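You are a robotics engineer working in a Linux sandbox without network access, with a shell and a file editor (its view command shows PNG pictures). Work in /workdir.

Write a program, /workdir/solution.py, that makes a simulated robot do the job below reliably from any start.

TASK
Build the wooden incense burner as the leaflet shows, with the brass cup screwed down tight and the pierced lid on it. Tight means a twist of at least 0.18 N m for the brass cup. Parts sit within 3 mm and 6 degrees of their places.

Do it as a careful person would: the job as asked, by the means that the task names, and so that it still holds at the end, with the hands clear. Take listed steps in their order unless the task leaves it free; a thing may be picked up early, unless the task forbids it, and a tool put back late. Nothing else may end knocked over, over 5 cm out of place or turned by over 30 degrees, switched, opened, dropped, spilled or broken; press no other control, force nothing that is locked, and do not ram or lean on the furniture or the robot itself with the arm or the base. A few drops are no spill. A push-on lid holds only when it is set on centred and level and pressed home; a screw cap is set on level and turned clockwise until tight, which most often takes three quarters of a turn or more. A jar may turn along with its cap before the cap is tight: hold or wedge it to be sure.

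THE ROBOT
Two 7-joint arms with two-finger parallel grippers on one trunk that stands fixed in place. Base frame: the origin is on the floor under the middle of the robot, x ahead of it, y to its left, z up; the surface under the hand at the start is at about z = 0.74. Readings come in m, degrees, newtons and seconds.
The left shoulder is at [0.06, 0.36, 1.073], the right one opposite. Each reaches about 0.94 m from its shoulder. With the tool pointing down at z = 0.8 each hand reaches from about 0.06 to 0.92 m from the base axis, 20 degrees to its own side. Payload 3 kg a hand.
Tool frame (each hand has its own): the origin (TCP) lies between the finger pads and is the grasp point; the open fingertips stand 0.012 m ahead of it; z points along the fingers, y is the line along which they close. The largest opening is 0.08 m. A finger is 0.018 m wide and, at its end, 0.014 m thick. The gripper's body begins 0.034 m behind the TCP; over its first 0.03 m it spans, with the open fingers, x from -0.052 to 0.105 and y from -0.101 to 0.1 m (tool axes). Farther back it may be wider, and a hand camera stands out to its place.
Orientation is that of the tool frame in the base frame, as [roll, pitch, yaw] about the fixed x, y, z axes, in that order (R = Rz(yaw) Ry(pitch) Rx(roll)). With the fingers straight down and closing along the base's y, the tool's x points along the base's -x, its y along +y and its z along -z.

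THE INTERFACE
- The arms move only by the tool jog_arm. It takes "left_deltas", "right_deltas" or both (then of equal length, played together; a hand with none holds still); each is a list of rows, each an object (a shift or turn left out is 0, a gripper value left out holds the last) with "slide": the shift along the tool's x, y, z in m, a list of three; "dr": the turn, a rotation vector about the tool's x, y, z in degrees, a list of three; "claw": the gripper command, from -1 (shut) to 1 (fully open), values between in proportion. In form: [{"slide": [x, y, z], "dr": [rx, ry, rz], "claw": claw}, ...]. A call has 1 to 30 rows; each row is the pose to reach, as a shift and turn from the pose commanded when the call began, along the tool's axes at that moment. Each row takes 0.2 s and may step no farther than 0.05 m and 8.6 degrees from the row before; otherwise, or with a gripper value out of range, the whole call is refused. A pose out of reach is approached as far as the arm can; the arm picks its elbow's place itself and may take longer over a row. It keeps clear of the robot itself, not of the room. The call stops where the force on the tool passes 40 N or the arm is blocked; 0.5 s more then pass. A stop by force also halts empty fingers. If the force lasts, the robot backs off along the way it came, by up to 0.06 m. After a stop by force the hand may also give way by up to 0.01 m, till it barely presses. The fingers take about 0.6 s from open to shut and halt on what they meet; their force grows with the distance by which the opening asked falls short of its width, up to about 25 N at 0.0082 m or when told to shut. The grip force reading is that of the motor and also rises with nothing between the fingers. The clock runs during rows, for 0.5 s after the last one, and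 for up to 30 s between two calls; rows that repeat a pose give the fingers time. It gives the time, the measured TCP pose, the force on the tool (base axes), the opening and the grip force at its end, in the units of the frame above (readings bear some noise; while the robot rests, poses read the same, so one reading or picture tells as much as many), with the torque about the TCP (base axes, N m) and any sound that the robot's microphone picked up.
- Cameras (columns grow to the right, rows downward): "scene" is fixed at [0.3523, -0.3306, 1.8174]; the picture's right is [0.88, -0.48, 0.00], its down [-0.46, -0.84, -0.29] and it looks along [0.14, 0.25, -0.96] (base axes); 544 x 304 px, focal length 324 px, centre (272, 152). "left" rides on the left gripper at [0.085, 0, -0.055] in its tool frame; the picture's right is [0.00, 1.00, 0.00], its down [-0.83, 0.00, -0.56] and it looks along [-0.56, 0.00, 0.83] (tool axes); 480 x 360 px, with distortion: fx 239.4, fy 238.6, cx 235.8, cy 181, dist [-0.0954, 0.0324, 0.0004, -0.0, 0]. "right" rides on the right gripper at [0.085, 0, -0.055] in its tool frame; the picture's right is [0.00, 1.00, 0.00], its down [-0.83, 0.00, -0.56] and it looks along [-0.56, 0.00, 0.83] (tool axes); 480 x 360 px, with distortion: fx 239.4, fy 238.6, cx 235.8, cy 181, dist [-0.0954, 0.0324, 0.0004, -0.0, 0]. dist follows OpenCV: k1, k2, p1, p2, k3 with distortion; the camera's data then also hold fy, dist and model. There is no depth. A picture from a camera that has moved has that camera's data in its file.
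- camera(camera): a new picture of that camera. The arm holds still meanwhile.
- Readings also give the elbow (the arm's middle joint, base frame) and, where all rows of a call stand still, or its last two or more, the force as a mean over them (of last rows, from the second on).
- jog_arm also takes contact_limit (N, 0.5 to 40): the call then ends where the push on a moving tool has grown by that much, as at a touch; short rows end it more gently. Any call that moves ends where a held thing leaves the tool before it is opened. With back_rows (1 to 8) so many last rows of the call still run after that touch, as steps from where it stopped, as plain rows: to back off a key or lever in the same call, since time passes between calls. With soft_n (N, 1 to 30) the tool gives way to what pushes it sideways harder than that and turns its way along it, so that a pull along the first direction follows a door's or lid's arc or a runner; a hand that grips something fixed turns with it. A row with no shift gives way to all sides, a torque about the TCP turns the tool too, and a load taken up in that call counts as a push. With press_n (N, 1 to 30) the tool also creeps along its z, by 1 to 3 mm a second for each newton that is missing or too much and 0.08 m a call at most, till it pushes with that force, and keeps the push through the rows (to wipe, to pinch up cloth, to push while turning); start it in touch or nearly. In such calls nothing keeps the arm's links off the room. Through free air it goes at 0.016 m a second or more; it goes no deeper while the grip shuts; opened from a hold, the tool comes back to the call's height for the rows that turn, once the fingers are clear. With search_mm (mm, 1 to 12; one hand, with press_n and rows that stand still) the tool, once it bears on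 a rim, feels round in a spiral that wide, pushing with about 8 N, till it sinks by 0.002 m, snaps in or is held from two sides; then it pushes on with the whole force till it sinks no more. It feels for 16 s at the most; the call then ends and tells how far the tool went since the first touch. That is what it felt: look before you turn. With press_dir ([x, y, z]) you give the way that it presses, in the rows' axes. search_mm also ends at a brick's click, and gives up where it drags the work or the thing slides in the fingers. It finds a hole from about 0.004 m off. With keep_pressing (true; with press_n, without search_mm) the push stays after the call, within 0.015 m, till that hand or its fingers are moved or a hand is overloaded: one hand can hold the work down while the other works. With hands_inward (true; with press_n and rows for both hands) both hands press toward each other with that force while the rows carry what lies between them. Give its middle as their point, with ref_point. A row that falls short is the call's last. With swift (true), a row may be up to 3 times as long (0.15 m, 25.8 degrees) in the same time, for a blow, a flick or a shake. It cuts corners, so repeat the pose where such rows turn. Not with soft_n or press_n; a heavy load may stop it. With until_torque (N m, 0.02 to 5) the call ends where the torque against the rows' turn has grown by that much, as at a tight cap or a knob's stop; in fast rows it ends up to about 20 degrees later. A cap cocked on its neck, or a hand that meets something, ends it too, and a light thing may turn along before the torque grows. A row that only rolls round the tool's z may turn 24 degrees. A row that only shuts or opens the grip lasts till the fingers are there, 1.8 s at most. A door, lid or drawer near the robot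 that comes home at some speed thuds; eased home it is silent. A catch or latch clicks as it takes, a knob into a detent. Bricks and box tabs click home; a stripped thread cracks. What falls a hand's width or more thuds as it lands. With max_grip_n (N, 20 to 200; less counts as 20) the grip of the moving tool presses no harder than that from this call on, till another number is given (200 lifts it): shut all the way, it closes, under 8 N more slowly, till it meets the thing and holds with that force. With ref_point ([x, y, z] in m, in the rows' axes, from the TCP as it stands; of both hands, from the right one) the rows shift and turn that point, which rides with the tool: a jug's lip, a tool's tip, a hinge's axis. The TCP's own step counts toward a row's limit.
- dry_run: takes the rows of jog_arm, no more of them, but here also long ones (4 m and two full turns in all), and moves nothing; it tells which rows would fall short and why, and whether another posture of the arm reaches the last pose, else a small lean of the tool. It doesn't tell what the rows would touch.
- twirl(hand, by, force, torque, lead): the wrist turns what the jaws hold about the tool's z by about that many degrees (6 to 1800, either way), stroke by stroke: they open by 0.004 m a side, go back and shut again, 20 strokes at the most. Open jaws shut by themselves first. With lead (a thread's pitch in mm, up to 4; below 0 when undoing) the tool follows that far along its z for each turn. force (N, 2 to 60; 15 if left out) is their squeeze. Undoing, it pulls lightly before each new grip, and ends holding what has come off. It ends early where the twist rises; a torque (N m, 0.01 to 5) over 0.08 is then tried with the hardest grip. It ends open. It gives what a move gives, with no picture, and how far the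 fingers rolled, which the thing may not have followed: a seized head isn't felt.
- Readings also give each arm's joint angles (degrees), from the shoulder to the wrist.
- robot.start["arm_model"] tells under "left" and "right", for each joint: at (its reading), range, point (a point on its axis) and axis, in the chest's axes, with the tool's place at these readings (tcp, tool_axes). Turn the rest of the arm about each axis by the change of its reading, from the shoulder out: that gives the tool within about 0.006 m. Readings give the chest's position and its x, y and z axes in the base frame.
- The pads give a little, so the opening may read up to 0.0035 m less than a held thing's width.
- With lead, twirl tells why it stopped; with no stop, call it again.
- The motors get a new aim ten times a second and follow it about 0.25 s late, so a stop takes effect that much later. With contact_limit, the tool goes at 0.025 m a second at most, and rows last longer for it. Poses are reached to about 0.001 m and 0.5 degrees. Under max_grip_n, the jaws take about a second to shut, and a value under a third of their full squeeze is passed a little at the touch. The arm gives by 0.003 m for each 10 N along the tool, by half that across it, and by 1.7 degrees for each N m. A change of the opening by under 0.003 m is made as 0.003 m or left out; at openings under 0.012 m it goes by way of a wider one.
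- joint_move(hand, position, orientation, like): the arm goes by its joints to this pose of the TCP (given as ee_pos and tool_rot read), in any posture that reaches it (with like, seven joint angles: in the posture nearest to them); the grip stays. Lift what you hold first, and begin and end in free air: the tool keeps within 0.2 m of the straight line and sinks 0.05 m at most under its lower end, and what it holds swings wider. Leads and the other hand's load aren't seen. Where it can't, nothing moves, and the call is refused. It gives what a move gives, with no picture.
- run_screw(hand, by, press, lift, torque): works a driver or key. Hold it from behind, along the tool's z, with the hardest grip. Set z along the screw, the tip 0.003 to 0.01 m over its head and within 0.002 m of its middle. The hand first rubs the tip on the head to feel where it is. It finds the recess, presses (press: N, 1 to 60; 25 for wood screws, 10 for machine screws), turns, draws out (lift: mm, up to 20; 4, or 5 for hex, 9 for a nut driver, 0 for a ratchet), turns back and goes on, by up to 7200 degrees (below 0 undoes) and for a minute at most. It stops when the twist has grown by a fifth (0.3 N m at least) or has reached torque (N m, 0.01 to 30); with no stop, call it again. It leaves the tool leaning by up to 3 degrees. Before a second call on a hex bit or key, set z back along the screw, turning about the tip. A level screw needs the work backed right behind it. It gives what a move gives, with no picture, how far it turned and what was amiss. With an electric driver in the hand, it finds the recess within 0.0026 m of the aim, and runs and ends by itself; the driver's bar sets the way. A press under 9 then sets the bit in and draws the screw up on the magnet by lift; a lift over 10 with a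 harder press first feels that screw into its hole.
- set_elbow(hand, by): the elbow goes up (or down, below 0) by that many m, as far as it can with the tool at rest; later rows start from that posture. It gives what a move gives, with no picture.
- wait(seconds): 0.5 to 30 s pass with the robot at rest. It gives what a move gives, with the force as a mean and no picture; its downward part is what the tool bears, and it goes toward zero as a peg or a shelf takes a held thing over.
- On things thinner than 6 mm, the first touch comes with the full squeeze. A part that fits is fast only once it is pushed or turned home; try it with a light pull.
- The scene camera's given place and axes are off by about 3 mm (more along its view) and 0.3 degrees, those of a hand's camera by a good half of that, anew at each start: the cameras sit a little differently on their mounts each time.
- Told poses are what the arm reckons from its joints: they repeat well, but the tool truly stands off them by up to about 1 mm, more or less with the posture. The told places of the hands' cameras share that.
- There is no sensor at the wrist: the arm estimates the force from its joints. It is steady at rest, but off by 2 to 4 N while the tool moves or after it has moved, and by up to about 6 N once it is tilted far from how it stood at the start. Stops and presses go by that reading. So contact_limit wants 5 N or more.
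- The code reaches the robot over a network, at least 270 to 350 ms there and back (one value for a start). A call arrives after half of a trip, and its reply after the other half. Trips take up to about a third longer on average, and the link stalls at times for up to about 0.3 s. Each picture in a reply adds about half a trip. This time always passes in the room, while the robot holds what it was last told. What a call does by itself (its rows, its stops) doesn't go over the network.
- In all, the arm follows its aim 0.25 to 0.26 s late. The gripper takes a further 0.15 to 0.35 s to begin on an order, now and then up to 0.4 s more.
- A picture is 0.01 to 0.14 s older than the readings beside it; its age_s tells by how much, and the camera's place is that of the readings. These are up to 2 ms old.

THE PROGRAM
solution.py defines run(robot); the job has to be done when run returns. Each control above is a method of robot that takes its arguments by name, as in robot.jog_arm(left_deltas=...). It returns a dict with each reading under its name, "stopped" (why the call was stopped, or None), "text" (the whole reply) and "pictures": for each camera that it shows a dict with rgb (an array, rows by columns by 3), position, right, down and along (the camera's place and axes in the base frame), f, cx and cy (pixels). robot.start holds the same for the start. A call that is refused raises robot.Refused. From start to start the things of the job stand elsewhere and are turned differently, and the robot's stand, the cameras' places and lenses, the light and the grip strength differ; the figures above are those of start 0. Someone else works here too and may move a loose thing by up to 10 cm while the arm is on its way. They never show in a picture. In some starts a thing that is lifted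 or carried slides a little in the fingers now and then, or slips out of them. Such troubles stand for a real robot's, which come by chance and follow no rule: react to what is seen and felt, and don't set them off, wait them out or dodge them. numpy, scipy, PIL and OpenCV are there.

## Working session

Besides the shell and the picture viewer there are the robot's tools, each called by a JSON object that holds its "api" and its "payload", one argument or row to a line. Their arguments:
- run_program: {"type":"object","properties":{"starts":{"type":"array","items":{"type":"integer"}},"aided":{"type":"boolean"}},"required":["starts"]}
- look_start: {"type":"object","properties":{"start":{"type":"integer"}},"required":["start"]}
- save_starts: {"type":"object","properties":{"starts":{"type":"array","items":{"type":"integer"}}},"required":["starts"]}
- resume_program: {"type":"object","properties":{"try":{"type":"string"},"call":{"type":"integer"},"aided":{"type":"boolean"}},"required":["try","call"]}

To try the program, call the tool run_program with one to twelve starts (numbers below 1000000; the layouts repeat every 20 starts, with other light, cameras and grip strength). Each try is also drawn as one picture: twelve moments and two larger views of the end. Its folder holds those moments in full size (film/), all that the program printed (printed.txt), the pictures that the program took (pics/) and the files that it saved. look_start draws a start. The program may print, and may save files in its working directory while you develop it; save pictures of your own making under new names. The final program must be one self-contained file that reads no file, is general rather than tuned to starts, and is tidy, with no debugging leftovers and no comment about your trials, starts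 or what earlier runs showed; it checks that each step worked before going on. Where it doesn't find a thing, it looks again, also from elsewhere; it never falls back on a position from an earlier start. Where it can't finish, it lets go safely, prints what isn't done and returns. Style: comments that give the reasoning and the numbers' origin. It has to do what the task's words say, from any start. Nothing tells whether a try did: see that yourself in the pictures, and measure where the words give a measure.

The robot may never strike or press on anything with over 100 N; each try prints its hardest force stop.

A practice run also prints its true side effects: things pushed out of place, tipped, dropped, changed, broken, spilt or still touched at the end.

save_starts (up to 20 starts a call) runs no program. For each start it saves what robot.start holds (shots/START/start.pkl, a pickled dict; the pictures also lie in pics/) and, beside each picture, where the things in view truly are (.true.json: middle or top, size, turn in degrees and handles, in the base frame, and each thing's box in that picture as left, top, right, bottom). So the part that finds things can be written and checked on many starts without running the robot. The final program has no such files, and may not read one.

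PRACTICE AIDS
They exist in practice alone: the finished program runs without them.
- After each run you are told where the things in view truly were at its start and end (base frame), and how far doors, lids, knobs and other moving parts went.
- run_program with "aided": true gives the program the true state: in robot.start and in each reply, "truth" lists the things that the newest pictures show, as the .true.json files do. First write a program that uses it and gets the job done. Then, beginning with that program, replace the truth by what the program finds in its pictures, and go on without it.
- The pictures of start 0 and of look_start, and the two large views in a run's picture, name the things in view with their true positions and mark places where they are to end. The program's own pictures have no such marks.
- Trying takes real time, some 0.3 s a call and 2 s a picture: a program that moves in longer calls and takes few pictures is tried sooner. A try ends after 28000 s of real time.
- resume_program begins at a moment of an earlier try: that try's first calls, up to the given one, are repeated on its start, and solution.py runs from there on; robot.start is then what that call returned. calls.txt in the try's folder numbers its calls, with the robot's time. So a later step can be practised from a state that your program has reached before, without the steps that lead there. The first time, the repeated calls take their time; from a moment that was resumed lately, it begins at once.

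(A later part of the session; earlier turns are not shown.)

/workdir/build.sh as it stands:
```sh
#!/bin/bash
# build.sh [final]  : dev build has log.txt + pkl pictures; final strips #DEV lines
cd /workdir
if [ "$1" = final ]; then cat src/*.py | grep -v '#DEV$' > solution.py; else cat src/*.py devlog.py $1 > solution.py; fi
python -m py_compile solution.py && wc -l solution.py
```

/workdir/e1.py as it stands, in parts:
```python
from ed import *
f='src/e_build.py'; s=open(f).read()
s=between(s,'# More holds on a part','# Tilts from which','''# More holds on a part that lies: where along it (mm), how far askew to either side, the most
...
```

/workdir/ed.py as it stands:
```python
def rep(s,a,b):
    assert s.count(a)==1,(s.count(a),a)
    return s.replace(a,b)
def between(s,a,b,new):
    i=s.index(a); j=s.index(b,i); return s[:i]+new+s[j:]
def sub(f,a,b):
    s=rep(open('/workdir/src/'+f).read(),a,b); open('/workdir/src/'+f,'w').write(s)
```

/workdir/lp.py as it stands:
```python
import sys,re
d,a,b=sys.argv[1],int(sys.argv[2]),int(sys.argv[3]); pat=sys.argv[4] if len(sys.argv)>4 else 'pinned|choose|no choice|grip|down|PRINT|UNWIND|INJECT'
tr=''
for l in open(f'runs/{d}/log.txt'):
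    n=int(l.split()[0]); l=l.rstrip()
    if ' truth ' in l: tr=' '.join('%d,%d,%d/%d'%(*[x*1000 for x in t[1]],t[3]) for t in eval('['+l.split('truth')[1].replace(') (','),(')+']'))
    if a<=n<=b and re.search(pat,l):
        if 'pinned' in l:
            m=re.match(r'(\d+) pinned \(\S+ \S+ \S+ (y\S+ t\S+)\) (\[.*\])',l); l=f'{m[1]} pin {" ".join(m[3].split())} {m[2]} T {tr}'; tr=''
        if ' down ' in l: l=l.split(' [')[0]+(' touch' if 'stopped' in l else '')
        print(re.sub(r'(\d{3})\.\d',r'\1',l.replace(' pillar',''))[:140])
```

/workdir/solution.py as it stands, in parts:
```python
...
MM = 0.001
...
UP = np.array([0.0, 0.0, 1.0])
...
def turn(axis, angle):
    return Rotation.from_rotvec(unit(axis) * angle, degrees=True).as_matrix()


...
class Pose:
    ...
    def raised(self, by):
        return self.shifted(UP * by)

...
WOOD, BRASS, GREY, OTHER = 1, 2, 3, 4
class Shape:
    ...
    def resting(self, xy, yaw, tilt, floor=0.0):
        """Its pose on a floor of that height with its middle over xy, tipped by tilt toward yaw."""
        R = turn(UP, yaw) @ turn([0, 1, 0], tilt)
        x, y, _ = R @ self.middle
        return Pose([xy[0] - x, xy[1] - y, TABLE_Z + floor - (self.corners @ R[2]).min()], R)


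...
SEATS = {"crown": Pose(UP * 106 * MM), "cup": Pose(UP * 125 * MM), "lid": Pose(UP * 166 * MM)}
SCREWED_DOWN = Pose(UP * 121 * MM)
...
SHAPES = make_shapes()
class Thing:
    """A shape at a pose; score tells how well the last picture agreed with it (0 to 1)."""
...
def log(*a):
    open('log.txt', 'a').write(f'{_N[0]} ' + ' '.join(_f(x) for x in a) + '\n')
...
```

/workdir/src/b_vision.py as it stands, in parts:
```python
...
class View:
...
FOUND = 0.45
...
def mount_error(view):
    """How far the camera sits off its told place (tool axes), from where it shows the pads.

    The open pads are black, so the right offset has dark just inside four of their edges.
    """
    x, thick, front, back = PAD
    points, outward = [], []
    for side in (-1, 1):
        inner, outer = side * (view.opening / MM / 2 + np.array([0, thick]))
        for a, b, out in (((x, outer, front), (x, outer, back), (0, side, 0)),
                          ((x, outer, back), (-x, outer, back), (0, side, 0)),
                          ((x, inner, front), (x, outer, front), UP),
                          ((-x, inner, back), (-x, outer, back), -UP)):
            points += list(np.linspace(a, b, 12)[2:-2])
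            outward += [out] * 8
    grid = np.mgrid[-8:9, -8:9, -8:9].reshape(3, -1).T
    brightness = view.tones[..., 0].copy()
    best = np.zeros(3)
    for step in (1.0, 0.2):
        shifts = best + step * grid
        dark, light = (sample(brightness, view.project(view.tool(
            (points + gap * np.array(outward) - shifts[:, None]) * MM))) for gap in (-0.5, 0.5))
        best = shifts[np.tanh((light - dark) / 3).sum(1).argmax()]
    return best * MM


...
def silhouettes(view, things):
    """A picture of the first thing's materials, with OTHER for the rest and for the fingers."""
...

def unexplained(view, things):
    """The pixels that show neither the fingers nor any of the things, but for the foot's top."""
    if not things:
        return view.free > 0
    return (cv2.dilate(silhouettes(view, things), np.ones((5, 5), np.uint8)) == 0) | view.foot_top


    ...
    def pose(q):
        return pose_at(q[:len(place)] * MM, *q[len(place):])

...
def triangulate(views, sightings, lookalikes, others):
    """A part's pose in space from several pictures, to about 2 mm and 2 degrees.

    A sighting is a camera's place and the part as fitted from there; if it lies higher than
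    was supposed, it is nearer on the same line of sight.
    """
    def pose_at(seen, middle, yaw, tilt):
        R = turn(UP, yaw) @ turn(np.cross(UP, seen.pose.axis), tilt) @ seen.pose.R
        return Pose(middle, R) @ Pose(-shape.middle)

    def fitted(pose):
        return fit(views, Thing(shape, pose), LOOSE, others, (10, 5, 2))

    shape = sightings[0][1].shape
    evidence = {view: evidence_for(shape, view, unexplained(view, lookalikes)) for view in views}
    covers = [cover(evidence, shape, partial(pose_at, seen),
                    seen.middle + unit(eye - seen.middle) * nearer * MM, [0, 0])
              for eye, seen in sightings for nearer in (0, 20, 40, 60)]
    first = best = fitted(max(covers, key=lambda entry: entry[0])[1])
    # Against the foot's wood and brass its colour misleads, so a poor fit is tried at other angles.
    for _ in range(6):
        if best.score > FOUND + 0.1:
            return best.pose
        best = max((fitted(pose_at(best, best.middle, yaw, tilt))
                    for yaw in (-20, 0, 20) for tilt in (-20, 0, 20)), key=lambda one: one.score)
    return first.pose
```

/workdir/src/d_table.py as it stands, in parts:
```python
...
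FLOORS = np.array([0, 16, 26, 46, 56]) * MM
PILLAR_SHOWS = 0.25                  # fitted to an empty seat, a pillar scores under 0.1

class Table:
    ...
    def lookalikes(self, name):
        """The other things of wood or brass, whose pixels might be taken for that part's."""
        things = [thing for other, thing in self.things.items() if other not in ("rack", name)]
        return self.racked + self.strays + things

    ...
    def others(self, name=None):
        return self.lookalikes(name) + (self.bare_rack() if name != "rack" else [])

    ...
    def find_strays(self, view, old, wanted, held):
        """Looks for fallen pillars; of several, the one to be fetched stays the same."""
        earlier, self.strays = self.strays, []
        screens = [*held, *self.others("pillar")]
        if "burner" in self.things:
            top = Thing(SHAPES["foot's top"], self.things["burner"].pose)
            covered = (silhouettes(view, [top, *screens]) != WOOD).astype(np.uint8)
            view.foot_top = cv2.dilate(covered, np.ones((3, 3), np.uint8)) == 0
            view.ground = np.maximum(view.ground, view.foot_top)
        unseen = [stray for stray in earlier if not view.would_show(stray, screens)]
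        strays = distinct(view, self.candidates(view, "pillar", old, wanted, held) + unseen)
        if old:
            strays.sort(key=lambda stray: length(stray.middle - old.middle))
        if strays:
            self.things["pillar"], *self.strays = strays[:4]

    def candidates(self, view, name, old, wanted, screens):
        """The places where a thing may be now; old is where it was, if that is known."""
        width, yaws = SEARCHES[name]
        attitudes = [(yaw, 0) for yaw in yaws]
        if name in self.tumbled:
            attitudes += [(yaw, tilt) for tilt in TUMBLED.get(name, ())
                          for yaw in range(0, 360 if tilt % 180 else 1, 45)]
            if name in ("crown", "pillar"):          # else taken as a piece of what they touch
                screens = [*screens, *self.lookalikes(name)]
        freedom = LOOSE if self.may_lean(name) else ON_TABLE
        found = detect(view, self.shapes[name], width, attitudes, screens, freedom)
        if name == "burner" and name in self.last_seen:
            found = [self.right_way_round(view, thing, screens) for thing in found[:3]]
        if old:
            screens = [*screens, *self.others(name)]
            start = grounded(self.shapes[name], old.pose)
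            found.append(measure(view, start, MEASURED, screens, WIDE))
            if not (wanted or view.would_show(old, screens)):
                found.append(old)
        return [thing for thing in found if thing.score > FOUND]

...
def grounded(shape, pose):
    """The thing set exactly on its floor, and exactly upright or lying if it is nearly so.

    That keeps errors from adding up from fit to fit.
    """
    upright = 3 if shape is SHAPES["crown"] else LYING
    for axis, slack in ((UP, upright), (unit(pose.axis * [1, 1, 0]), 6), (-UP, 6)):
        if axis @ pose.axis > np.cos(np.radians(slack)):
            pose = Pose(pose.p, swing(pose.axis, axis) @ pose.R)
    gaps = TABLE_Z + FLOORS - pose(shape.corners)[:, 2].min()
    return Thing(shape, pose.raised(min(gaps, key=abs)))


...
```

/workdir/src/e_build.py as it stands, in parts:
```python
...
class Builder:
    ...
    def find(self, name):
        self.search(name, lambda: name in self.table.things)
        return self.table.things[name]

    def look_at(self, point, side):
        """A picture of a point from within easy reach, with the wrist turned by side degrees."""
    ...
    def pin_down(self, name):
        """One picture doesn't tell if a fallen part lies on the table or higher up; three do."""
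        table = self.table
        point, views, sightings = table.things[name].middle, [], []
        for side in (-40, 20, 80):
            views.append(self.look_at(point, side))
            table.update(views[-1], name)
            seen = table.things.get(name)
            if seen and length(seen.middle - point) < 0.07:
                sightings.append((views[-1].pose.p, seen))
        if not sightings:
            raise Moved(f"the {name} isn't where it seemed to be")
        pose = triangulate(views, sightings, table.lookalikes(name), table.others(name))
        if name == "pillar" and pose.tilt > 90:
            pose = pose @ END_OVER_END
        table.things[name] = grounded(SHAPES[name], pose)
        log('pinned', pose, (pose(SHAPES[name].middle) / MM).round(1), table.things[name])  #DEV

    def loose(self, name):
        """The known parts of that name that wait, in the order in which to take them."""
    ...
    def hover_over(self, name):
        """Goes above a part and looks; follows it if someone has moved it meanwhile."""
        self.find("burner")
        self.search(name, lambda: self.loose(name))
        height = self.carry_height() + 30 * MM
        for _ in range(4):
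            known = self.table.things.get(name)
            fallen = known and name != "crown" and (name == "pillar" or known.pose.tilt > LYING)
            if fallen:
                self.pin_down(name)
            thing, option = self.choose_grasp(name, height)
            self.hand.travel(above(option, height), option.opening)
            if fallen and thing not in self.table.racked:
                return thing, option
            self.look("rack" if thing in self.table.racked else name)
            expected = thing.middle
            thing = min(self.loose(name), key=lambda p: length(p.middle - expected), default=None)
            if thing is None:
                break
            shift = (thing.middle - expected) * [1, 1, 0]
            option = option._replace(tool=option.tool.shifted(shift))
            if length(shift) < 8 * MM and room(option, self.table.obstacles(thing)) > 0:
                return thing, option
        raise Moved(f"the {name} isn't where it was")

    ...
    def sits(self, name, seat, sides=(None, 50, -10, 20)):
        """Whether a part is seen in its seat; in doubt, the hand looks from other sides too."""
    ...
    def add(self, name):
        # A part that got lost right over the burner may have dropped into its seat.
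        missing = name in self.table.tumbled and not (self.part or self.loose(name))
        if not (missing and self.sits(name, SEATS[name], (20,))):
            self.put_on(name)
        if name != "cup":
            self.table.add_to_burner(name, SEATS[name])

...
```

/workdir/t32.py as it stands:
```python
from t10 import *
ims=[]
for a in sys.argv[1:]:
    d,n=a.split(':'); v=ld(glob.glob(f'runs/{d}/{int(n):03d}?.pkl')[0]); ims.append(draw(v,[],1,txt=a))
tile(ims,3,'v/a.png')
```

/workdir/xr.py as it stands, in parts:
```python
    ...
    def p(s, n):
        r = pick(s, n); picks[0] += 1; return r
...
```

{"api": "run_program", "payload": {
  "starts": [400,401,402,403,404,405,406,411,412,413,414,419],
  "aided": true
}}

```text
start 400: the program ran to its end; ended at 568 s after 357 calls; force stops 0; side effects: none; picture: runs/071_start400/film.png
truly, at the start (base frame, m): burner foot middle [0.532, -0.096, 0.806], turned 93.0 degrees; brass pillar middle [0.559, 0.22, 0.791], turned -124.0 degrees; brass pillar middle [0.533, 0.182, 0.791], turned -124.0 degrees; brass pillar middle [0.508, 0.144, 0.791], turned -124.0 degrees; brass pillar middle [0.482, 0.105, 0.791], turned -124.0 degrees; burner crown middle [0.662, -0.283, 0.77], turned -142.0 degrees; pierced lid middle [0.436, -0.282, 0.766], turned -97.0 degrees; brass cup middle [0.576, -0.483, 0.766], turned 106.0 degrees; pillar rack middle [0.521, 0.163, 0.753], turned -124.0 degrees; leaflet middle [0.872, 0.05, 0.873], turned -85.0 degrees
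truly, at the end (base frame, m): burner foot middle [0.533, -0.091, 0.806], turned 84.0 degrees; brass pillar middle [0.508, -0.061, 0.821], turned -129.0 degrees; brass pillar middle [0.502, -0.115, 0.821], turned -174.0 degrees; brass pillar middle [0.557, -0.122, 0.821], turned -129.0 degrees; brass pillar middle [0.564, -0.067, 0.821], turned 142.0 degrees; burner crown middle [0.533, -0.091, 0.876], turned 174.0 degrees; pierced lid middle [0.533, -0.091, 0.932], turned -109.0 degrees; brass cup middle [0.533, -0.091, 0.887], turned 138.0 degrees
357 The incense burner is built.

start 401: the program ran to its end; ended at 655 s after 411 calls; force stops 0; side effects: none; picture: runs/071_start401/film.png
truly, at the start (base frame, m): burner foot middle [0.652, 0.058, 0.806], turned 19.0 degrees; brass pillar middle [0.536, 0.351, 0.791], turned -80.0 degrees; brass pillar middle [0.544, 0.306, 0.791], turned -80.0 degrees; brass pillar middle [0.552, 0.261, 0.791], turned -80.0 degrees; brass pillar middle [0.56, 0.215, 0.791], turned -80.0 degrees; burner crown middle [0.593, -0.21, 0.77], turned -70.0 degrees; pierced lid middle [0.636, -0.336, 0.766], turned -69.0 degrees; brass cup middle [0.637, -0.423, 0.766], turned -58.0 degrees; pillar rack middle [0.548, 0.283, 0.753], turned -80.0 degrees; leaflet middle [0.859, 0.093, 0.873], turned -94.0 degrees
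truly, at the end (base frame, m): burner foot middle [0.654, 0.058, 0.806], turned 4.0 degrees; burner crown middle [0.654, 0.059, 0.876], turned 5.0 degrees; pierced lid middle [0.654, 0.059, 0.932], turned -59.0 degrees; brass cup middle [0.654, 0.058, 0.887], turned -83.0 degrees; pillar rack middle [0.548, 0.283, 0.753], turned -80.0 degrees
19 Setback: the pillar has slid in the fingers.
100 Setback: the pillar has slid in the fingers.
411 The incense burner is built.

start 402: the program ran to its end; ended at 658 s after 402 calls; force stops 0; side effects: none; picture: runs/071_start402/film.png
truly, at the start (base frame, m): burner foot middle [0.642, 0.001, 0.806], turned 160.0 degrees; brass pillar middle [0.639, 0.33, 0.791], turned -99.0 degrees; brass pillar middle [0.632, 0.284, 0.791], turned -99.0 degrees; brass pillar middle [0.624, 0.239, 0.791], turned -99.0 degrees; brass pillar middle [0.617, 0.193, 0.791], turned -99.0 degrees; burner crown middle [0.388, -0.008, 0.77], turned 9.0 degrees; pierced lid middle [0.628, -0.382, 0.766], turned -83.0 degrees; brass cup middle [0.64, -0.239, 0.766], turned -143.0 degrees; pillar rack middle [0.628, 0.261, 0.753], turned -99.0 degrees; leaflet middle [0.874, -0.093, 0.873], turned -90.0 degrees
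truly, at the end (base frame, m): burner foot middle [0.645, 0.006, 0.806], turned 147.0 degrees; brass pillar middle [0.637, 0.044, 0.821], turned -109.0 degrees; brass pillar middle [0.606, -0.003, 0.821], turned -65.0 degrees; brass pillar middle [0.653, -0.033, 0.821], turned -110.0 degrees; brass pillar middle [0.683, 0.014, 0.821], turned -109.0 degrees; burner crown middle [0.645, 0.006, 0.876], turned 57.0 degrees; pierced lid middle [0.644, 0.006, 0.932], turned -120.0 degrees; brass cup middle [0.645, 0.006, 0.887], turned -147.0 degrees; pillar rack middle [0.624, 0.261, 0.753], turned -101.0 degrees
19 Setback: the pillar has slid in the fingers.
72 Setback: the pillar isn't where it seemed to be.
180 Setback: the part slipped out of the fingers.
402 The incense burner is built.

start 403: the program ran to its end; ended at 569 s after 358 calls; force stops 0; side effects: none; picture: runs/071_start403/film.png
truly, at the start (base frame, m): burner foot middle [0.53, -0.019, 0.806], turned 80.0 degrees; brass pillar middle [0.677, 0.256, 0.791], turned -97.0 degrees; brass pillar middle [0.671, 0.21, 0.791], turned -97.0 degrees; brass pillar middle [0.665, 0.165, 0.791], turned -97.0 degrees; brass pillar middle [0.659, 0.119, 0.791], turned -97.0 degrees; burner crown middle [0.596, -0.21, 0.77], turned 45.0 degrees; pierced lid middle [0.74, -0.434, 0.766], turned -55.0 degrees; brass cup middle [0.599, -0.346, 0.766], turned -167.0 degrees; pillar rack middle [0.668, 0.187, 0.753], turned -97.0 degrees; leaflet middle [0.914, -0.02, 0.873], turned -87.0 degrees
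truly, at the end (base frame, m): burner foot middle [0.533, -0.013, 0.806], turned 61.0 degrees; brass pillar middle [0.521, 0.025, 0.821], turned -106.0 degrees; brass pillar middle [0.495, -0.024, 0.821], turned -61.0 degrees; brass pillar middle [0.571, -0.002, 0.821], turned -151.0 degrees; brass pillar middle [0.544, -0.05, 0.821], turned -151.0 degrees; burner crown middle [0.533, -0.013, 0.876], turned 151.0 degrees; pierced lid middle [0.532, -0.012, 0.932], turned -84.0 degrees; brass cup middle [0.533, -0.013, 0.887], turned 176.0 degrees
358 The incense burner is built.

start 404: the program ran to its end; ended at 553 s after 358 calls; force stops 0; side effects: none; picture: runs/071_start404/film.png
truly, at the start (base frame, m): burner foot middle [0.627, 0.072, 0.806], turned 21.0 degrees; brass pillar middle [0.531, 0.34, 0.791], turned -82.0 degrees; brass pillar middle [0.538, 0.294, 0.791], turned -82.0 degrees; brass pillar middle [0.545, 0.249, 0.791], turned -82.0 degrees; brass pillar middle [0.552, 0.203, 0.791], turned -82.0 degrees; burner crown middle [0.649, -0.152, 0.77], turned 97.0 degrees; pierced lid middle [0.402, -0.091, 0.766], turned 109.0 degrees; brass cup middle [0.654, -0.32, 0.766], turned -40.0 degrees; pillar rack middle [0.542, 0.271, 0.753], turned -82.0 degrees
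truly, at the end (base frame, m): burner foot middle [0.635, 0.074, 0.806], turned 14.0 degrees; brass pillar middle [0.601, 0.094, 0.821], turned -109.0 degrees; brass pillar middle [0.614, 0.04, 0.821], turned -148.0 degrees; brass pillar middle [0.668, 0.053, 0.821], turned -108.0 degrees; burner crown middle [0.635, 0.074, 0.876], turned 103.0 degrees; pierced lid middle [0.635, 0.073, 0.932], turned 92.0 degrees; brass cup middle [0.635, 0.074, 0.887], turned -46.0 degrees; pillar rack middle [0.542, 0.271, 0.753], turned -82.0 degrees
358 The incense burner is built.

start 405: the program ran to its end; ended at 589 s after 374 calls; force stops 0; side effects: none; picture: runs/071_start405/film.png
truly, at the start (base frame, m): burner foot middle [0.52, 0.033, 0.806], turned 152.0 degrees; brass pillar middle [0.66, 0.331, 0.791], turned -94.0 degrees; brass pillar middle [0.656, 0.286, 0.791], turned -94.0 degrees; brass pillar middle [0.653, 0.24, 0.791], turned -94.0 degrees; brass pillar middle [0.65, 0.194, 0.791], turned -94.0 degrees; burner crown middle [0.636, -0.224, 0.77], turned 86.0 degrees; pierced lid middle [0.66, -0.098, 0.766], turned 96.0 degrees; brass cup middle [0.649, 0.041, 0.766], turned 94.0 degrees; pillar rack middle [0.655, 0.263, 0.753], turned -94.0 degrees; leaflet middle [0.838, 0.128, 0.873], turned -97.0 degrees
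truly, at the end (base frame, m): burner foot middle [0.524, 0.028, 0.806], turned 144.0 degrees; brass pillar middle [0.519, 0.067, 0.821], turned -113.0 degrees; brass pillar middle [0.486, 0.021, 0.821], turned -69.0 degrees; brass pillar middle [0.53, -0.011, 0.821], turned -113.0 degrees; burner crown middle [0.524, 0.028, 0.876], turned 144.0 degrees; pierced lid middle [0.525, 0.028, 0.932], turned 80.0 degrees; brass cup middle [0.524, 0.028, 0.887], turned 150.0 degrees; pillar rack middle [0.655, 0.263, 0.753], turned -94.0 degrees
374 The incense burner is built.

start 406: the program ran to its end; ended at 548 s after 344 calls; force stops 0; side effects: none; picture: runs/071_start406/film.png
truly, at the start (base frame, m): burner foot middle [0.489, 0.129, 0.806], turned 159.0 degrees; brass pillar middle [0.643, 0.402, 0.791], turned -91.0 degrees; brass pillar middle [0.642, 0.356, 0.791], turned -91.0 degrees; brass pillar middle [0.641, 0.31, 0.791], turned -91.0 degrees; brass pillar middle [0.64, 0.264, 0.791], turned -91.0 degrees; burner crown middle [0.578, -0.109, 0.77], turned 136.0 degrees; pierced lid middle [0.434, -0.281, 0.766], turned 33.0 degrees; brass cup middle [0.753, -0.148, 0.766], turned -170.0 degrees; pillar rack middle [0.642, 0.333, 0.753], turned -91.0 degrees; leaflet middle [0.869, 0.149, 0.873], turned -104.0 degrees
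truly, at the end (base frame, m): burner foot middle [0.494, 0.133, 0.806], turned 140.0 degrees; brass pillar middle [0.491, 0.172, 0.821], turned -116.0 degrees; brass pillar middle [0.455, 0.128, 0.821], turned -72.0 degrees; brass pillar middle [0.498, 0.094, 0.821], turned -162.0 degrees; brass pillar middle [0.533, 0.136, 0.821], turned -117.0 degrees; burner crown middle [0.494, 0.132, 0.876], turned 140.0 degrees; pierced lid middle [0.495, 0.133, 0.932], turned 17.0 degrees; brass cup middle [0.494, 0.133, 0.887], turned 161.0 degrees; pillar rack middle [0.642, 0.334, 0.753], turned -91.0 degrees
344 The incense burner is built.

start 411: the program ran to its end; ended at 549 s after 351 calls; force stops 0; side effects: none; picture: runs/071_start411/film.png
truly, at the start (base frame, m): burner foot middle [0.64, 0.052, 0.806], turned -43.0 degrees; brass pillar middle [0.714, 0.331, 0.791], turned -86.0 degrees; brass pillar middle [0.718, 0.285, 0.791], turned -86.0 degrees; brass pillar middle [0.722, 0.239, 0.791], turned -86.0 degrees; brass pillar middle [0.725, 0.193, 0.791], turned -86.0 degrees; burner crown middle [0.574, -0.131, 0.77], turned -102.0 degrees; pierced lid middle [0.799, -0.399, 0.766], turned -174.0 degrees; brass cup middle [0.648, -0.272, 0.766], turned -17.0 degrees; pillar rack middle [0.72, 0.262, 0.753], turned -86.0 degrees
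truly, at the end (base frame, m): burner foot middle [0.643, 0.052, 0.806], turned -54.0 degrees; brass pillar middle [0.604, 0.058, 0.821], turned -87.0 degrees; brass pillar middle [0.681, 0.046, 0.821], turned -87.0 degrees; brass pillar middle [0.649, 0.091, 0.821], turned -132.0 degrees; brass pillar middle [0.636, 0.013, 0.821], turned -132.0 degrees; burner crown middle [0.643, 0.052, 0.876], turned -145.0 degrees; pierced lid middle [0.643, 0.053, 0.932], turned 176.0 degrees; brass cup middle [0.643, 0.052, 0.887], turned -11.0 degrees
351 The incense burner is built.

start 412: the program ran to its end; ended at 575 s after 367 calls; force stops 0; side effects: none; picture: runs/071_start412/film.png
truly, at the start (base frame, m): burner foot middle [0.531, 0.079, 0.806], turned 76.0 degrees; brass pillar middle [0.629, 0.347, 0.791], turned -64.0 degrees; brass pillar middle [0.649, 0.306, 0.791], turned -64.0 degrees; brass pillar middle [0.669, 0.264, 0.791], turned -64.0 degrees; brass pillar middle [0.69, 0.223, 0.791], turned -64.0 degrees; burner crown middle [0.53, -0.191, 0.77], turned 127.0 degrees; pierced lid middle [0.659, -0.163, 0.766], turned 169.0 degrees; brass cup middle [0.565, -0.042, 0.766], turned -89.0 degrees; pillar rack middle [0.659, 0.285, 0.753], turned -64.0 degrees
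truly, at the end (base frame, m): burner foot middle [0.531, 0.086, 0.806], turned 65.0 degrees; brass pillar middle [0.518, 0.123, 0.821], turned -102.0 degrees; brass pillar middle [0.494, 0.073, 0.821], turned -53.0 degrees; brass pillar middle [0.568, 0.099, 0.821], turned -144.0 degrees; brass pillar middle [0.544, 0.049, 0.821], turned -148.0 degrees; burner crown middle [0.531, 0.086, 0.876], turned 154.0 degrees; pierced lid middle [0.531, 0.086, 0.932], turned 129.0 degrees; brass cup middle [0.531, 0.086, 0.887], turned -160.0 degrees; pillar rack middle [0.659, 0.285, 0.753], turned -64.0 degrees
367 The incense burner is built.

start 413: the program ran to its end; ended at 547 s after 368 calls; force stops 0; side effects: none; picture: runs/071_start413/film.png
truly, at the start (base frame, m): burner foot middle [0.626, -0.01, 0.806], turned 71.0 degrees; brass pillar middle [0.431, 0.301, 0.791], turned -93.0 degrees; brass pillar middle [0.429, 0.255, 0.791], turned -93.0 degrees; brass pillar middle [0.427, 0.209, 0.791], turned -93.0 degrees; brass pillar middle [0.424, 0.163, 0.791], turned -93.0 degrees; burner crown middle [0.352, -0.086, 0.77], turned 108.0 degrees; pierced lid middle [0.504, -0.255, 0.766], turned -55.0 degrees; brass cup middle [0.285, -0.298, 0.766], turned -46.0 degrees; pillar rack middle [0.428, 0.232, 0.753], turned -93.0 degrees; leaflet middle [0.824, -0.039, 0.873], turned -91.0 degrees
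truly, at the end (base frame, m): burner foot middle [0.631, -0.008, 0.806], turned 53.0 degrees; brass pillar middle [0.625, 0.03, 0.821], turned -113.0 degrees; brass pillar middle [0.592, -0.014, 0.821], turned -69.0 degrees; brass pillar middle [0.637, -0.048, 0.821], turned -159.0 degrees; brass pillar middle [0.67, -0.003, 0.821], turned -95.0 degrees; burner crown middle [0.631, -0.008, 0.876], turned -37.0 degrees; pierced lid middle [0.631, -0.009, 0.932], turned -108.0 degrees; brass cup middle [0.631, -0.008, 0.887], turned -32.0 degrees; pillar rack middle [0.428, 0.232, 0.753], turned -93.0 degrees
368 The incense burner is built.

start 414: the program ran to its end; ended at 603 s after 367 calls; force stops 0; side effects: none; picture: runs/071_start414/film.png
truly, at the start (base frame, m): burner foot middle [0.618, 0.014, 0.806], turned -13.0 degrees; brass pillar middle [0.633, 0.323, 0.791], turned -103.0 degrees; brass pillar middle [0.622, 0.279, 0.791], turned -103.0 degrees; brass pillar middle [0.611, 0.234, 0.791], turned -103.0 degrees; brass pillar middle [0.601, 0.189, 0.791], turned -103.0 degrees; burner crown middle [0.63, -0.197, 0.77], turned -117.0 degrees; pierced lid middle [0.622, -0.329, 0.766], turned 6.0 degrees; brass cup middle [0.611, -0.415, 0.766], turned 11.0 degrees; pillar rack middle [0.617, 0.256, 0.753], turned -103.0 degrees; leaflet middle [0.902, -0.094, 0.873], turned -96.0 degrees
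truly, at the end (base frame, m): burner foot middle [0.623, 0.017, 0.806], turned -28.0 degrees; brass pillar middle [0.612, 0.055, 0.821], turned -105.0 degrees; brass pillar middle [0.586, 0.006, 0.821], turned -61.0 degrees; brass pillar middle [0.661, 0.028, 0.821], turned -150.0 degrees; brass pillar middle [0.635, -0.02, 0.821], turned -151.0 degrees; burner crown middle [0.623, 0.017, 0.876], turned -119.0 degrees; pierced lid middle [0.623, 0.017, 0.932], turned -22.0 degrees; brass cup middle [0.623, 0.017, 0.887], turned -3.0 degrees; pillar rack middle [0.617, 0.256, 0.753], turned -103.0 degrees
343 Setback: the lid isn't where it was.
367 The incense burner is built.

start 419: the program ran to its end; ended at 510 s after 329 calls; force stops 0; side effects: none; picture: runs/071_start419/film.png
truly, at the start (base frame, m): burner foot middle [0.616, -0.179, 0.806], turned -78.0 degrees; brass pillar middle [0.54, 0.184, 0.791], turned -68.0 degrees; brass pillar middle [0.558, 0.142, 0.791], turned -68.0 degrees; brass pillar middle [0.575, 0.099, 0.791], turned -68.0 degrees; brass pillar middle [0.592, 0.057, 0.791], turned -68.0 degrees; burner crown middle [0.434, -0.223, 0.77], turned 46.0 degrees; pierced lid middle [0.728, -0.38, 0.766], turned 21.0 degrees; brass cup middle [0.605, -0.299, 0.766], turned 120.0 degrees; pillar rack middle [0.566, 0.121, 0.753], turned -68.0 degrees; leaflet middle [0.858, -0.105, 0.873], turned -86.0 degrees
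truly, at the end (base frame, m): burner foot middle [0.622, -0.177, 0.806], turned -83.0 degrees; brass pillar middle [0.646, -0.147, 0.821], turned -97.0 degrees; brass pillar middle [0.598, -0.209, 0.821], turned -95.0 degrees; brass pillar middle [0.59, -0.154, 0.821], turned -141.0 degrees; brass pillar middle [0.652, -0.202, 0.821], turned -141.0 degrees; burner crown middle [0.622, -0.178, 0.876], turned 7.0 degrees; pierced lid middle [0.622, -0.178, 0.932], turned -10.0 degrees; brass cup middle [0.622, -0.177, 0.887], turned 24.0 degrees
329 The incense burner is built.
```

```bash
cd /workdir && rm -rf src_ctx9a && cp -r src src_ctx9a && ./build.sh final && cp solution.py solution_final_v2.py && grep -n "foot_top" src/*.py | cut -c1-160; sed -n 1,75p src/b_vision.py; tail -3 runs/070_start16/calls.txt
```

```text
2021 solution.py
src/b_vision.py:38:        self.foot_top = np.zeros(self.rgb.shape[:2], bool)       # marked while a pillar is sought
src/b_vision.py:361:    return (cv2.dilate(silhouettes(view, things), np.ones((5, 5), np.uint8)) == 0) | view.foot_top
src/b_vision.py:393:    image[view.foot_top & (image < 0.5)] = 0     # bare wood passes for brass by 0.4
src/b_vision.py:401:        if sample(view.foot_top.astype(np.float32), uv).any():
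src/d_table.py:91:            view.foot_top = cv2.dilate(covered, np.ones((3, 3), np.uint8)) == 0
src/d_table.py:92:            view.ground = np.maximum(view.ground, view.foot_top)
# ---------------------------------------------------------------- pictures

# A finger's side view as (outward from its pad's face, along the tool) in mm, in two convex
# pieces and about 1 mm too large; the fingers are 18 to 21 mm wide.
FINGER_PIECES = ([(-0.5, 9.7), (14.5, 9.7), (15.5, -7), (-0.5, -7)],
                 [(8, -6), (16, -5), (27, -24), (27, -36), (13, -36)])
# The pad's face toward the camera (x), its thickness, and its front and back end (z), in mm.
PAD = [8.75, 8.9, 9.0, -6.2]
# A point on the palm's edge, which fills a picture's last rows and is as grey as the rack.
PALM_EDGE = np.array([32, 45, -36]) * MM


def ramp(x, zero, one):
    return np.clip((x - zero) / (one - zero), 0, 1)


def sample(image, uv):
    uv = uv.astype(np.float32)
    flat = uv.reshape(len(uv), -1, 2)
    values = cv2.remap(image, flat[..., 0], flat[..., 1], cv2.INTER_CUBIC,
                       borderMode=cv2.BORDER_REPLICATE)
    return values.reshape(uv.shape[:-1] + image.shape[2:])


class View:
    """One picture with its camera; tool and opening tell where the fingers hide it."""

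    def __init__(self, picture, tool=None, opening=0.0, mount_error=(0, 0, 0)):
        axes = np.array([picture["right"], picture["down"], picture["along"]], float).T
        self.pose = Pose(picture["position"], Rotation.from_matrix(axes).as_matrix())
        self.focal = np.array([picture["f"], picture.get("fy", picture["f"])])
        self.centre = np.array([picture["cx"], picture["cy"]])
        self.dist = np.array(picture.get("dist", np.zeros(5)), float)
        self.rgb = np.asarray(picture["rgb"], np.float32)
        self.size = np.array(self.rgb.shape[1::-1])
        self.tool, self.opening = tool, opening
        self.free = np.ones(self.rgb.shape[:2], np.uint8)
        self.foot_top = np.zeros(self.rgb.shape[:2], bool)       # marked while a pillar is sought
        if tool is not None:
            self.pose = self.pose.shifted(tool.R @ mount_error)
            self._mask_hand()
        self._read_colours()

    def _mask_hand(self):
        for side in (-1, 1):
            for piece in FINGER_PIECES:
                points = [(x * MM, side * (self.opening / 2 + y * MM), z * MM)
                          for y, z in piece for x in (-10.5, 10.5)]
                outline = cv2.convexHull(self.project(self.tool(points)).astype(np.float32))
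                cv2.fillConvexPoly(self.free, outline.round().astype(np.int32), 0)
        self.free[int(self.project(self.tool(PALM_EDGE))[1]):] = 0
        self.free = cv2.erode(self.free, np.ones((3, 3), np.uint8))

    def _read_colours(self):
        """The green paint of the table serves as the reference for cast and brightness.

        The limits lie between the materials' hues: about 20 for wood, 45 for brass, 100 for paint.
        """
        smooth = cv2.GaussianBlur(self.rgb, (0, 0), 1.0)
        r, g, b = smooth.transpose(2, 0, 1)
        paint = (g > 1.12 * r) & (g > 1.2 * b) & (g > 35) & (self.free > 0)
        usual = np.array([80, 110, 66], np.float32)
        gain = usual / np.median(smooth[paint], axis=0) if paint.mean() > 0.02 else usual / usual
        hue, sat, val = cv2.split(cv2.cvtColor(smooth * gain, cv2.COLOR_RGB2HSV))
        hue = wrap(hue)
        lit = ramp(val, 12, 24)
        self.paint = ramp(hue, 62, 78) * ramp(hue, 170, 150) * ramp(sat, 0.15, 0.25) * lit
        # What a loose part can lie on: the paint and the finger-wide patches where it has worn off.
        self.ground = cv2.morphologyEx(self.paint, cv2.MORPH_CLOSE, np.ones((31, 31), np.uint8))
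        self.white = ramp(sat, 0.3, 0.22) * ramp(val, 110, 135)
        wood = ramp(hue, -5, 5) * ramp(hue, 38, 29) * ramp(sat, 0.2, 0.3) * lit
        yellow = ramp(hue, 26, 34) * ramp(hue, 80, 66) * lit
        brass = yellow * ramp(sat, 0.5, 0.62)
        gleam = yellow * ramp(sat, 0.08, 0.15) * ramp(val, 110, 135)
        brass = np.maximum(brass, gleam * cv2.dilate(brass, np.ones((9, 9))))
655 1071.4 s jog_arm
656 1073.6 s jog_arm
657 1074.0 s camera
```

```bash
cd /workdir && sed -i 's/foot_top/bare_wood/g' src/b_vision.py src/d_table.py && PYTHONPATH=. python - <<'E'
from ed import *
sub('b_vision.py','bool)       # marked while a pillar is sought','bool)      # marked while a fallen part is sought')
sub('b_vision.py','''def unexplained(view, things):
    """The pixels that show neither the fingers nor any of the things, but for the foot's top."""''','''def mark_bare_wood(view, thing, screens=()):
    """Notes where a thing's wood should show: brass there is something that lies on it."""
    covered = (silhouettes(view, [thing, *screens]) != WOOD).astype(np.uint8)
    view.bare_wood = cv2.dilate(covered, np.ones((3, 3), np.uint8)) == 0


def unexplained(view, things):
    """The pixels that show neither the fingers nor any of the things, but for marked wood."""''')
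sub('b_vision.py','            return best.pose\n','            return best\n')
sub('b_vision.py','    return first.pose\n','    return first\n')
sub('b_vision.py','"""A part\'s pose in space from several pictures, to about 2 mm and 2 degrees.','"""Places a part in space from several pictures, to about 2 mm and 2 degrees.')
sub('d_table.py','''            top = Thing(SHAPES["foot's top"], self.things["burner"].pose)
            covered = (silhouettes(view, [top, *screens]) != WOOD).astype(np.uint8)
            view.bare_wood = cv2.dilate(covered, np.ones((3, 3), np.uint8)) == 0
''','''            mark_bare_wood(view, Thing(SHAPES["foot's top"], self.things["burner"].pose), screens)
''')
sub('d_table.py','''    def candidates(self''','''    def find_perched(self, views, name):
        """Looks for a cup or a lid that has fallen into the crown or onto the cup."""
        burner, shape = self.last_seen["burner"], SHAPES[name]
        for view in views:
            mark_bare_wood(view, burner)
        guesses = [Thing(shape, shape.resting(burner.pose.p + turn(UP, yaw)[:, 0] * 0.03, yaw, tilt,
                                              SCREWED_DOWN.p[2]))
                   for yaw in burner.pose.yaw + np.arange(45, 360, 90) for tilt in (0, 60, 120)]
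        part = triangulate(views, [(guess.middle + UP, guess) for guess in guesses],
                           self.lookalikes(name), self.others(name))
        log('perched', part, (part.middle / MM).round(1))  #DEV
        self.things.pop(name, None)
        if part.score > FOUND:
            self.things[name] = grounded(shape, part.pose)

    def candidates(self''')
sub('d_table.py','''    return Thing(shape, pose.raised(min(gaps, key=abs)))''','''    return Thing(shape, pose if pose.height > PERCHED else pose.raised(min(gaps, key=abs)))''')
sub('d_table.py','''PILLAR_SHOWS =''','''PERCHED = 0.11                       # any higher, a part lies on the crown, on no known floor
PILLAR_SHOWS =''')
sub('e_build.py','table.lookalikes(name), table.others(name))','table.lookalikes(name), table.others(name)).pose')
sub('e_build.py','''            if fallen:
                self.pin_down(name)''','''            perched = known and known.pose.height > PERCHED
            if fallen and not perched:
                self.pin_down(name)''')
sub('e_build.py','''            if fallen and thing not in''','''            if (fallen or perched) and thing not in''')
sub('e_build.py','''        # A part that got lost right over the burner may have dropped into its seat.
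        missing = name in self.table.tumbled and not (self.part or self.loose(name))
        if not (missing and self.sits(name, SEATS[name], (20,))):
''','''        # A part that got lost right over the burner may have dropped into its seat, or beside it.
        on_table = any(part.pose.height < PERCHED for part in self.loose(name))
        missing = name in self.table.tumbled and not (self.part or on_table)
        if not (missing and self.sits(name, SEATS[name], (20,))):
            if missing and name != "crown":
                point = self.find("burner").middle
                self.table.find_perched([self.look_at(point, side) for side in (-40, 20, 80)], name)
''')
E
./xb.sh "
def run(robot):
    t = robot.start['time_s']; B = ['cup', 'screwing', 'lid']
    cases = {1074: (['lid'], (.514, .094), 74, ['lid']), $(awk '$1==184{print $2}' runs/066_start3/calls.txt): (B, (.529, -.02), 80, ['cup']), $(awk '$1==193{print $2}' runs/066_start9/calls.txt): (B, (.383, -.059), 75, ['cup'])}
    b = resumed(robot, *cases[min(cases, key=lambda k: abs(k - t))]); b.counted = True
    import builtins; global range
    range = lambda *a: builtins.range(3) if a == (15,) else builtins.range(*a)
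    print(b.insist(b.advance), b.todo()); b.hand.park()
"; grep "cases = {1074" solution.py
```

```text
    cases = {1074: (['lid'], (.514, .094), 74, ['lid']), 301.6: (B, (.529, -.02), 80, ['cup']), 319.8: (B, (.383, -.059), 75, ['cup'])}
```

{"api": "resume_program", "payload": {
  "try": "070_start16",
  "call": 657,
  "aided": true
}}

```text
start 16: the program ran to its end; ended at 1170 s after 54 calls; force stops 0; side effects: burner crown was dropped, not set down; burner cup was dropped, not set down; burner lid was dropped, not set down; picture: runs/072_start16/film.png
truly, at the start (base frame, m): burner foot middle [0.505, 0.09, 0.806], turned -174.0 degrees; brass pillar middle [0.576, 0.354, 0.791], turned -72.0 degrees; brass pillar middle [0.591, 0.311, 0.791], turned -72.0 degrees; brass pillar middle [0.605, 0.267, 0.791], turned -72.0 degrees; brass pillar middle [0.619, 0.223, 0.791], turned -72.0 degrees; burner crown middle [0.39, -0.187, 0.77], turned 70.0 degrees; pierced lid middle [0.543, -0.247, 0.766], turned -97.0 degrees; brass cup middle [0.675, -0.245, 0.766], turned -13.0 degrees; pillar rack middle [0.598, 0.289, 0.753], turned -72.0 degrees; leaflet middle [0.84, 0.084, 0.873], turned -88.0 degrees
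truly, at the end (base frame, m): burner foot middle [0.514, 0.094, 0.806], turned 164.0 degrees; burner crown middle [0.514, 0.094, 0.876], turned 74.0 degrees; pierced lid middle [0.515, 0.094, 0.932], turned 133.0 degrees; brass cup middle [0.514, 0.094, 0.887], turned -65.0 degrees; pillar rack middle [0.598, 0.289, 0.753], turned -72.0 degrees
49 True []
```

{"api": "resume_program", "payload": {
  "try": "066_start3",
  "call": 184,
  "aided": true
}}

```text
start 3: the program ran to its end; ended at 448 s after 74 calls; force stops 0; side effects: none; picture: runs/073_start3/film.png
truly, at the start (base frame, m): burner foot middle [0.53, -0.019, 0.806], turned 80.0 degrees; brass pillar middle [0.677, 0.256, 0.791], turned -97.0 degrees; brass pillar middle [0.671, 0.21, 0.791], turned -97.0 degrees; brass pillar middle [0.665, 0.165, 0.791], turned -97.0 degrees; brass pillar middle [0.659, 0.119, 0.791], turned -97.0 degrees; burner crown middle [0.596, -0.209, 0.77], turned 45.0 degrees; pierced lid middle [0.74, -0.434, 0.766], turned -55.0 degrees; brass cup middle [0.599, -0.346, 0.766], turned -167.0 degrees; pillar rack middle [0.668, 0.188, 0.753], turned -97.0 degrees
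truly, at the end (base frame, m): burner foot middle [0.525, -0.019, 0.806], turned 80.0 degrees; burner crown middle [0.525, -0.019, 0.877], turned -10.0 degrees; pierced lid middle [0.74, -0.435, 0.766], turned -55.0 degrees; brass cup middle [0.736, -0.38, 0.766], turned 51.0 degrees
18 Setback: the fingers didn't close on the cup.
39 Setback: the fingers didn't close on the cup.
69 Setback: the cup is nowhere to be seen.
69 False ['cup', 'screwing', 'lid']
```

{"api": "resume_program", "payload": {
  "try": "066_start9",
  "call": 193,
  "aided": true
}}

```text
start 9: the program ran to its end; ended at 374 s after 33 calls; force stops 0; side effects: none; picture: runs/074_start9/film.png
truly, at the start (base frame, m): burner foot middle [0.383, -0.058, 0.806], turned -105.0 degrees; brass pillar middle [0.553, 0.338, 0.791], turned -82.0 degrees; brass pillar middle [0.559, 0.292, 0.791], turned -82.0 degrees; brass pillar middle [0.566, 0.247, 0.791], turned -82.0 degrees; brass pillar middle [0.572, 0.201, 0.791], turned -82.0 degrees; burner crown middle [0.607, -0.112, 0.77], turned -75.0 degrees; pierced lid middle [0.616, -0.365, 0.766], turned 155.0 degrees; brass cup middle [0.524, -0.257, 0.766], turned -77.0 degrees; pillar rack middle [0.562, 0.269, 0.753], turned -82.0 degrees; leaflet middle [0.811, -0.033, 0.873], turned -85.0 degrees
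truly, at the end (base frame, m): burner foot middle [0.382, -0.059, 0.806], turned -105.0 degrees; burner crown middle [0.382, -0.06, 0.877], turned 74.0 degrees; pierced lid middle [0.616, -0.365, 0.766], turned 155.0 degrees; brass cup middle [0.382, -0.059, 0.891], turned -65.0 degrees; pillar rack middle [0.562, 0.269, 0.753], turned -82.0 degrees
27 True ['screwing', 'lid']
```

```bash
cd /workdir && for r in 072_start16 073_start3 074_start9; do python lp.py $r 0 100 'perched|pinned|choose|grip|PRINT|>>|close|down' | cut -c1-120; done; grep truth runs/073_start3/log.txt | cut -d' ' -f1,4- | uniq -f1; ls runs/073_start3/*.pkl | xargs -n1 basename | tr '\n' ' '; python t32.py 073_start3:13 073_start3:34 073_start3:50 073_start3:52 073_start3:54 073_start3:56
```

```text
8 perched (537 118 904 y5.8 t50.2)s0.56 [552.  132 921]
10 choose left -0.7 113 (561 142 932 y44.2 t135) 20
14 close lid (537 119 904 y4.8 t50.2)s0.59
17 grip lid 0.0141 (4.2 0.6 43.9 y49.3 t5.3)
19 choose left -15.3 36 (710 460 784 y0.0 t5.3) 161
21 down (711 459 785 y-0.0 t5.3) touch
27 choose left -19.9 22 (709 459 784 y-14.3 t0.0) 54
32 close lid (710 459 739 y0.6 t0.0)s0.83
35 grip lid 0.0141 (-0.2 0.0 43.8 y-15.2 t0.1)
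37 choose left -19.5 37 (513 94.0 949 y-38.1 t0.2) 6
49 PRINT True []
8 perched (538 -57.7 877 y69.8 t67.8)s0.74 [546 -34.6 887]
9 choose right 37.5 -8 (551 -19.1 894 y71.4 t0.0) 5
13 close cup (538 -57.6 878 y69.6 t67.8)s0.78
16 grip cup 0.0569 (40.5 0.7 18.2 y1.5 t112)
18 PRINT Setback: the fingers didn't close on the cup.
29 perched (536 -58.7 877 y65.5 t68.8)s0.75 [544 -35.5 887]
30 choose right 45.5 -9 (549 -19.9 893 y71.0 t25.0) 5
34 close cup (536 -58.6 878 y65.6 t68.8)s0.81
37 grip cup 0.0572 (44.4 -0.2 -1.5 y-0.8 t86.1)
39 PRINT Setback: the fingers didn't close on the cup.
50 perched (475 -13.7 964 y5.4 t55.2)s0.10 [497 -10.2 979]
61   >> jog_arm heard: thud
69 PRINT Setback: the cup is nowhere to be seen.
69 PRINT False ['cup', 'screwing', 'lid']
8 perched (393 -78.6 860 y56.6 t0.6)s0.77 [393 -78.8 886]
9 choose right -3.7 -29 (393 -78.6 904 y56.6 t0.0) 41
13 close cup (393 -78.9 860 y56.6 t0.0)s0.70
16 grip cup 0.0522 (-0.1 -0.2 43.8 y0.2 t0.2)
18 choose right -6.9 -36 (382 -59.8 907 y52.3 t0.1) 6
27 PRINT True ['screwing', 'lid']
21 [0.544, -0.036, 0.887], -142.0, 68)
42 [0.524, -0.047, 0.985], -138.0, 65)
52 [0.452, -0.066, 1.045], 37.0, 105)
54 [0.363, -0.185, 1.045], 37.0, 105)
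56 [0.433, -0.315, 1.045], 37.0, 105)
58 [0.603, -0.435, 1.045], 37.0, 105)
60 [0.603, -0.186, 1.045], 37.0, 105)
63 [0.736, -0.38, 0.766], 51.0, 70)
000l.pkl 000r.pkl 002r.pkl 004r.pkl 006r.pkl 008r.pkl 013r.pkl 021r.pkl 023r.pkl 025r.pkl 027r.pkl 029r.pkl 034r.pkl 042r.pkl 044r.pkl 046r.pkl 048r.pkl 050r.pkl 052r.pkl 054r.pkl 056r.pkl 058r.pkl 060r.pkl 063l.pkl 065l.pkl 067l.pkl 069l.pkl 
```

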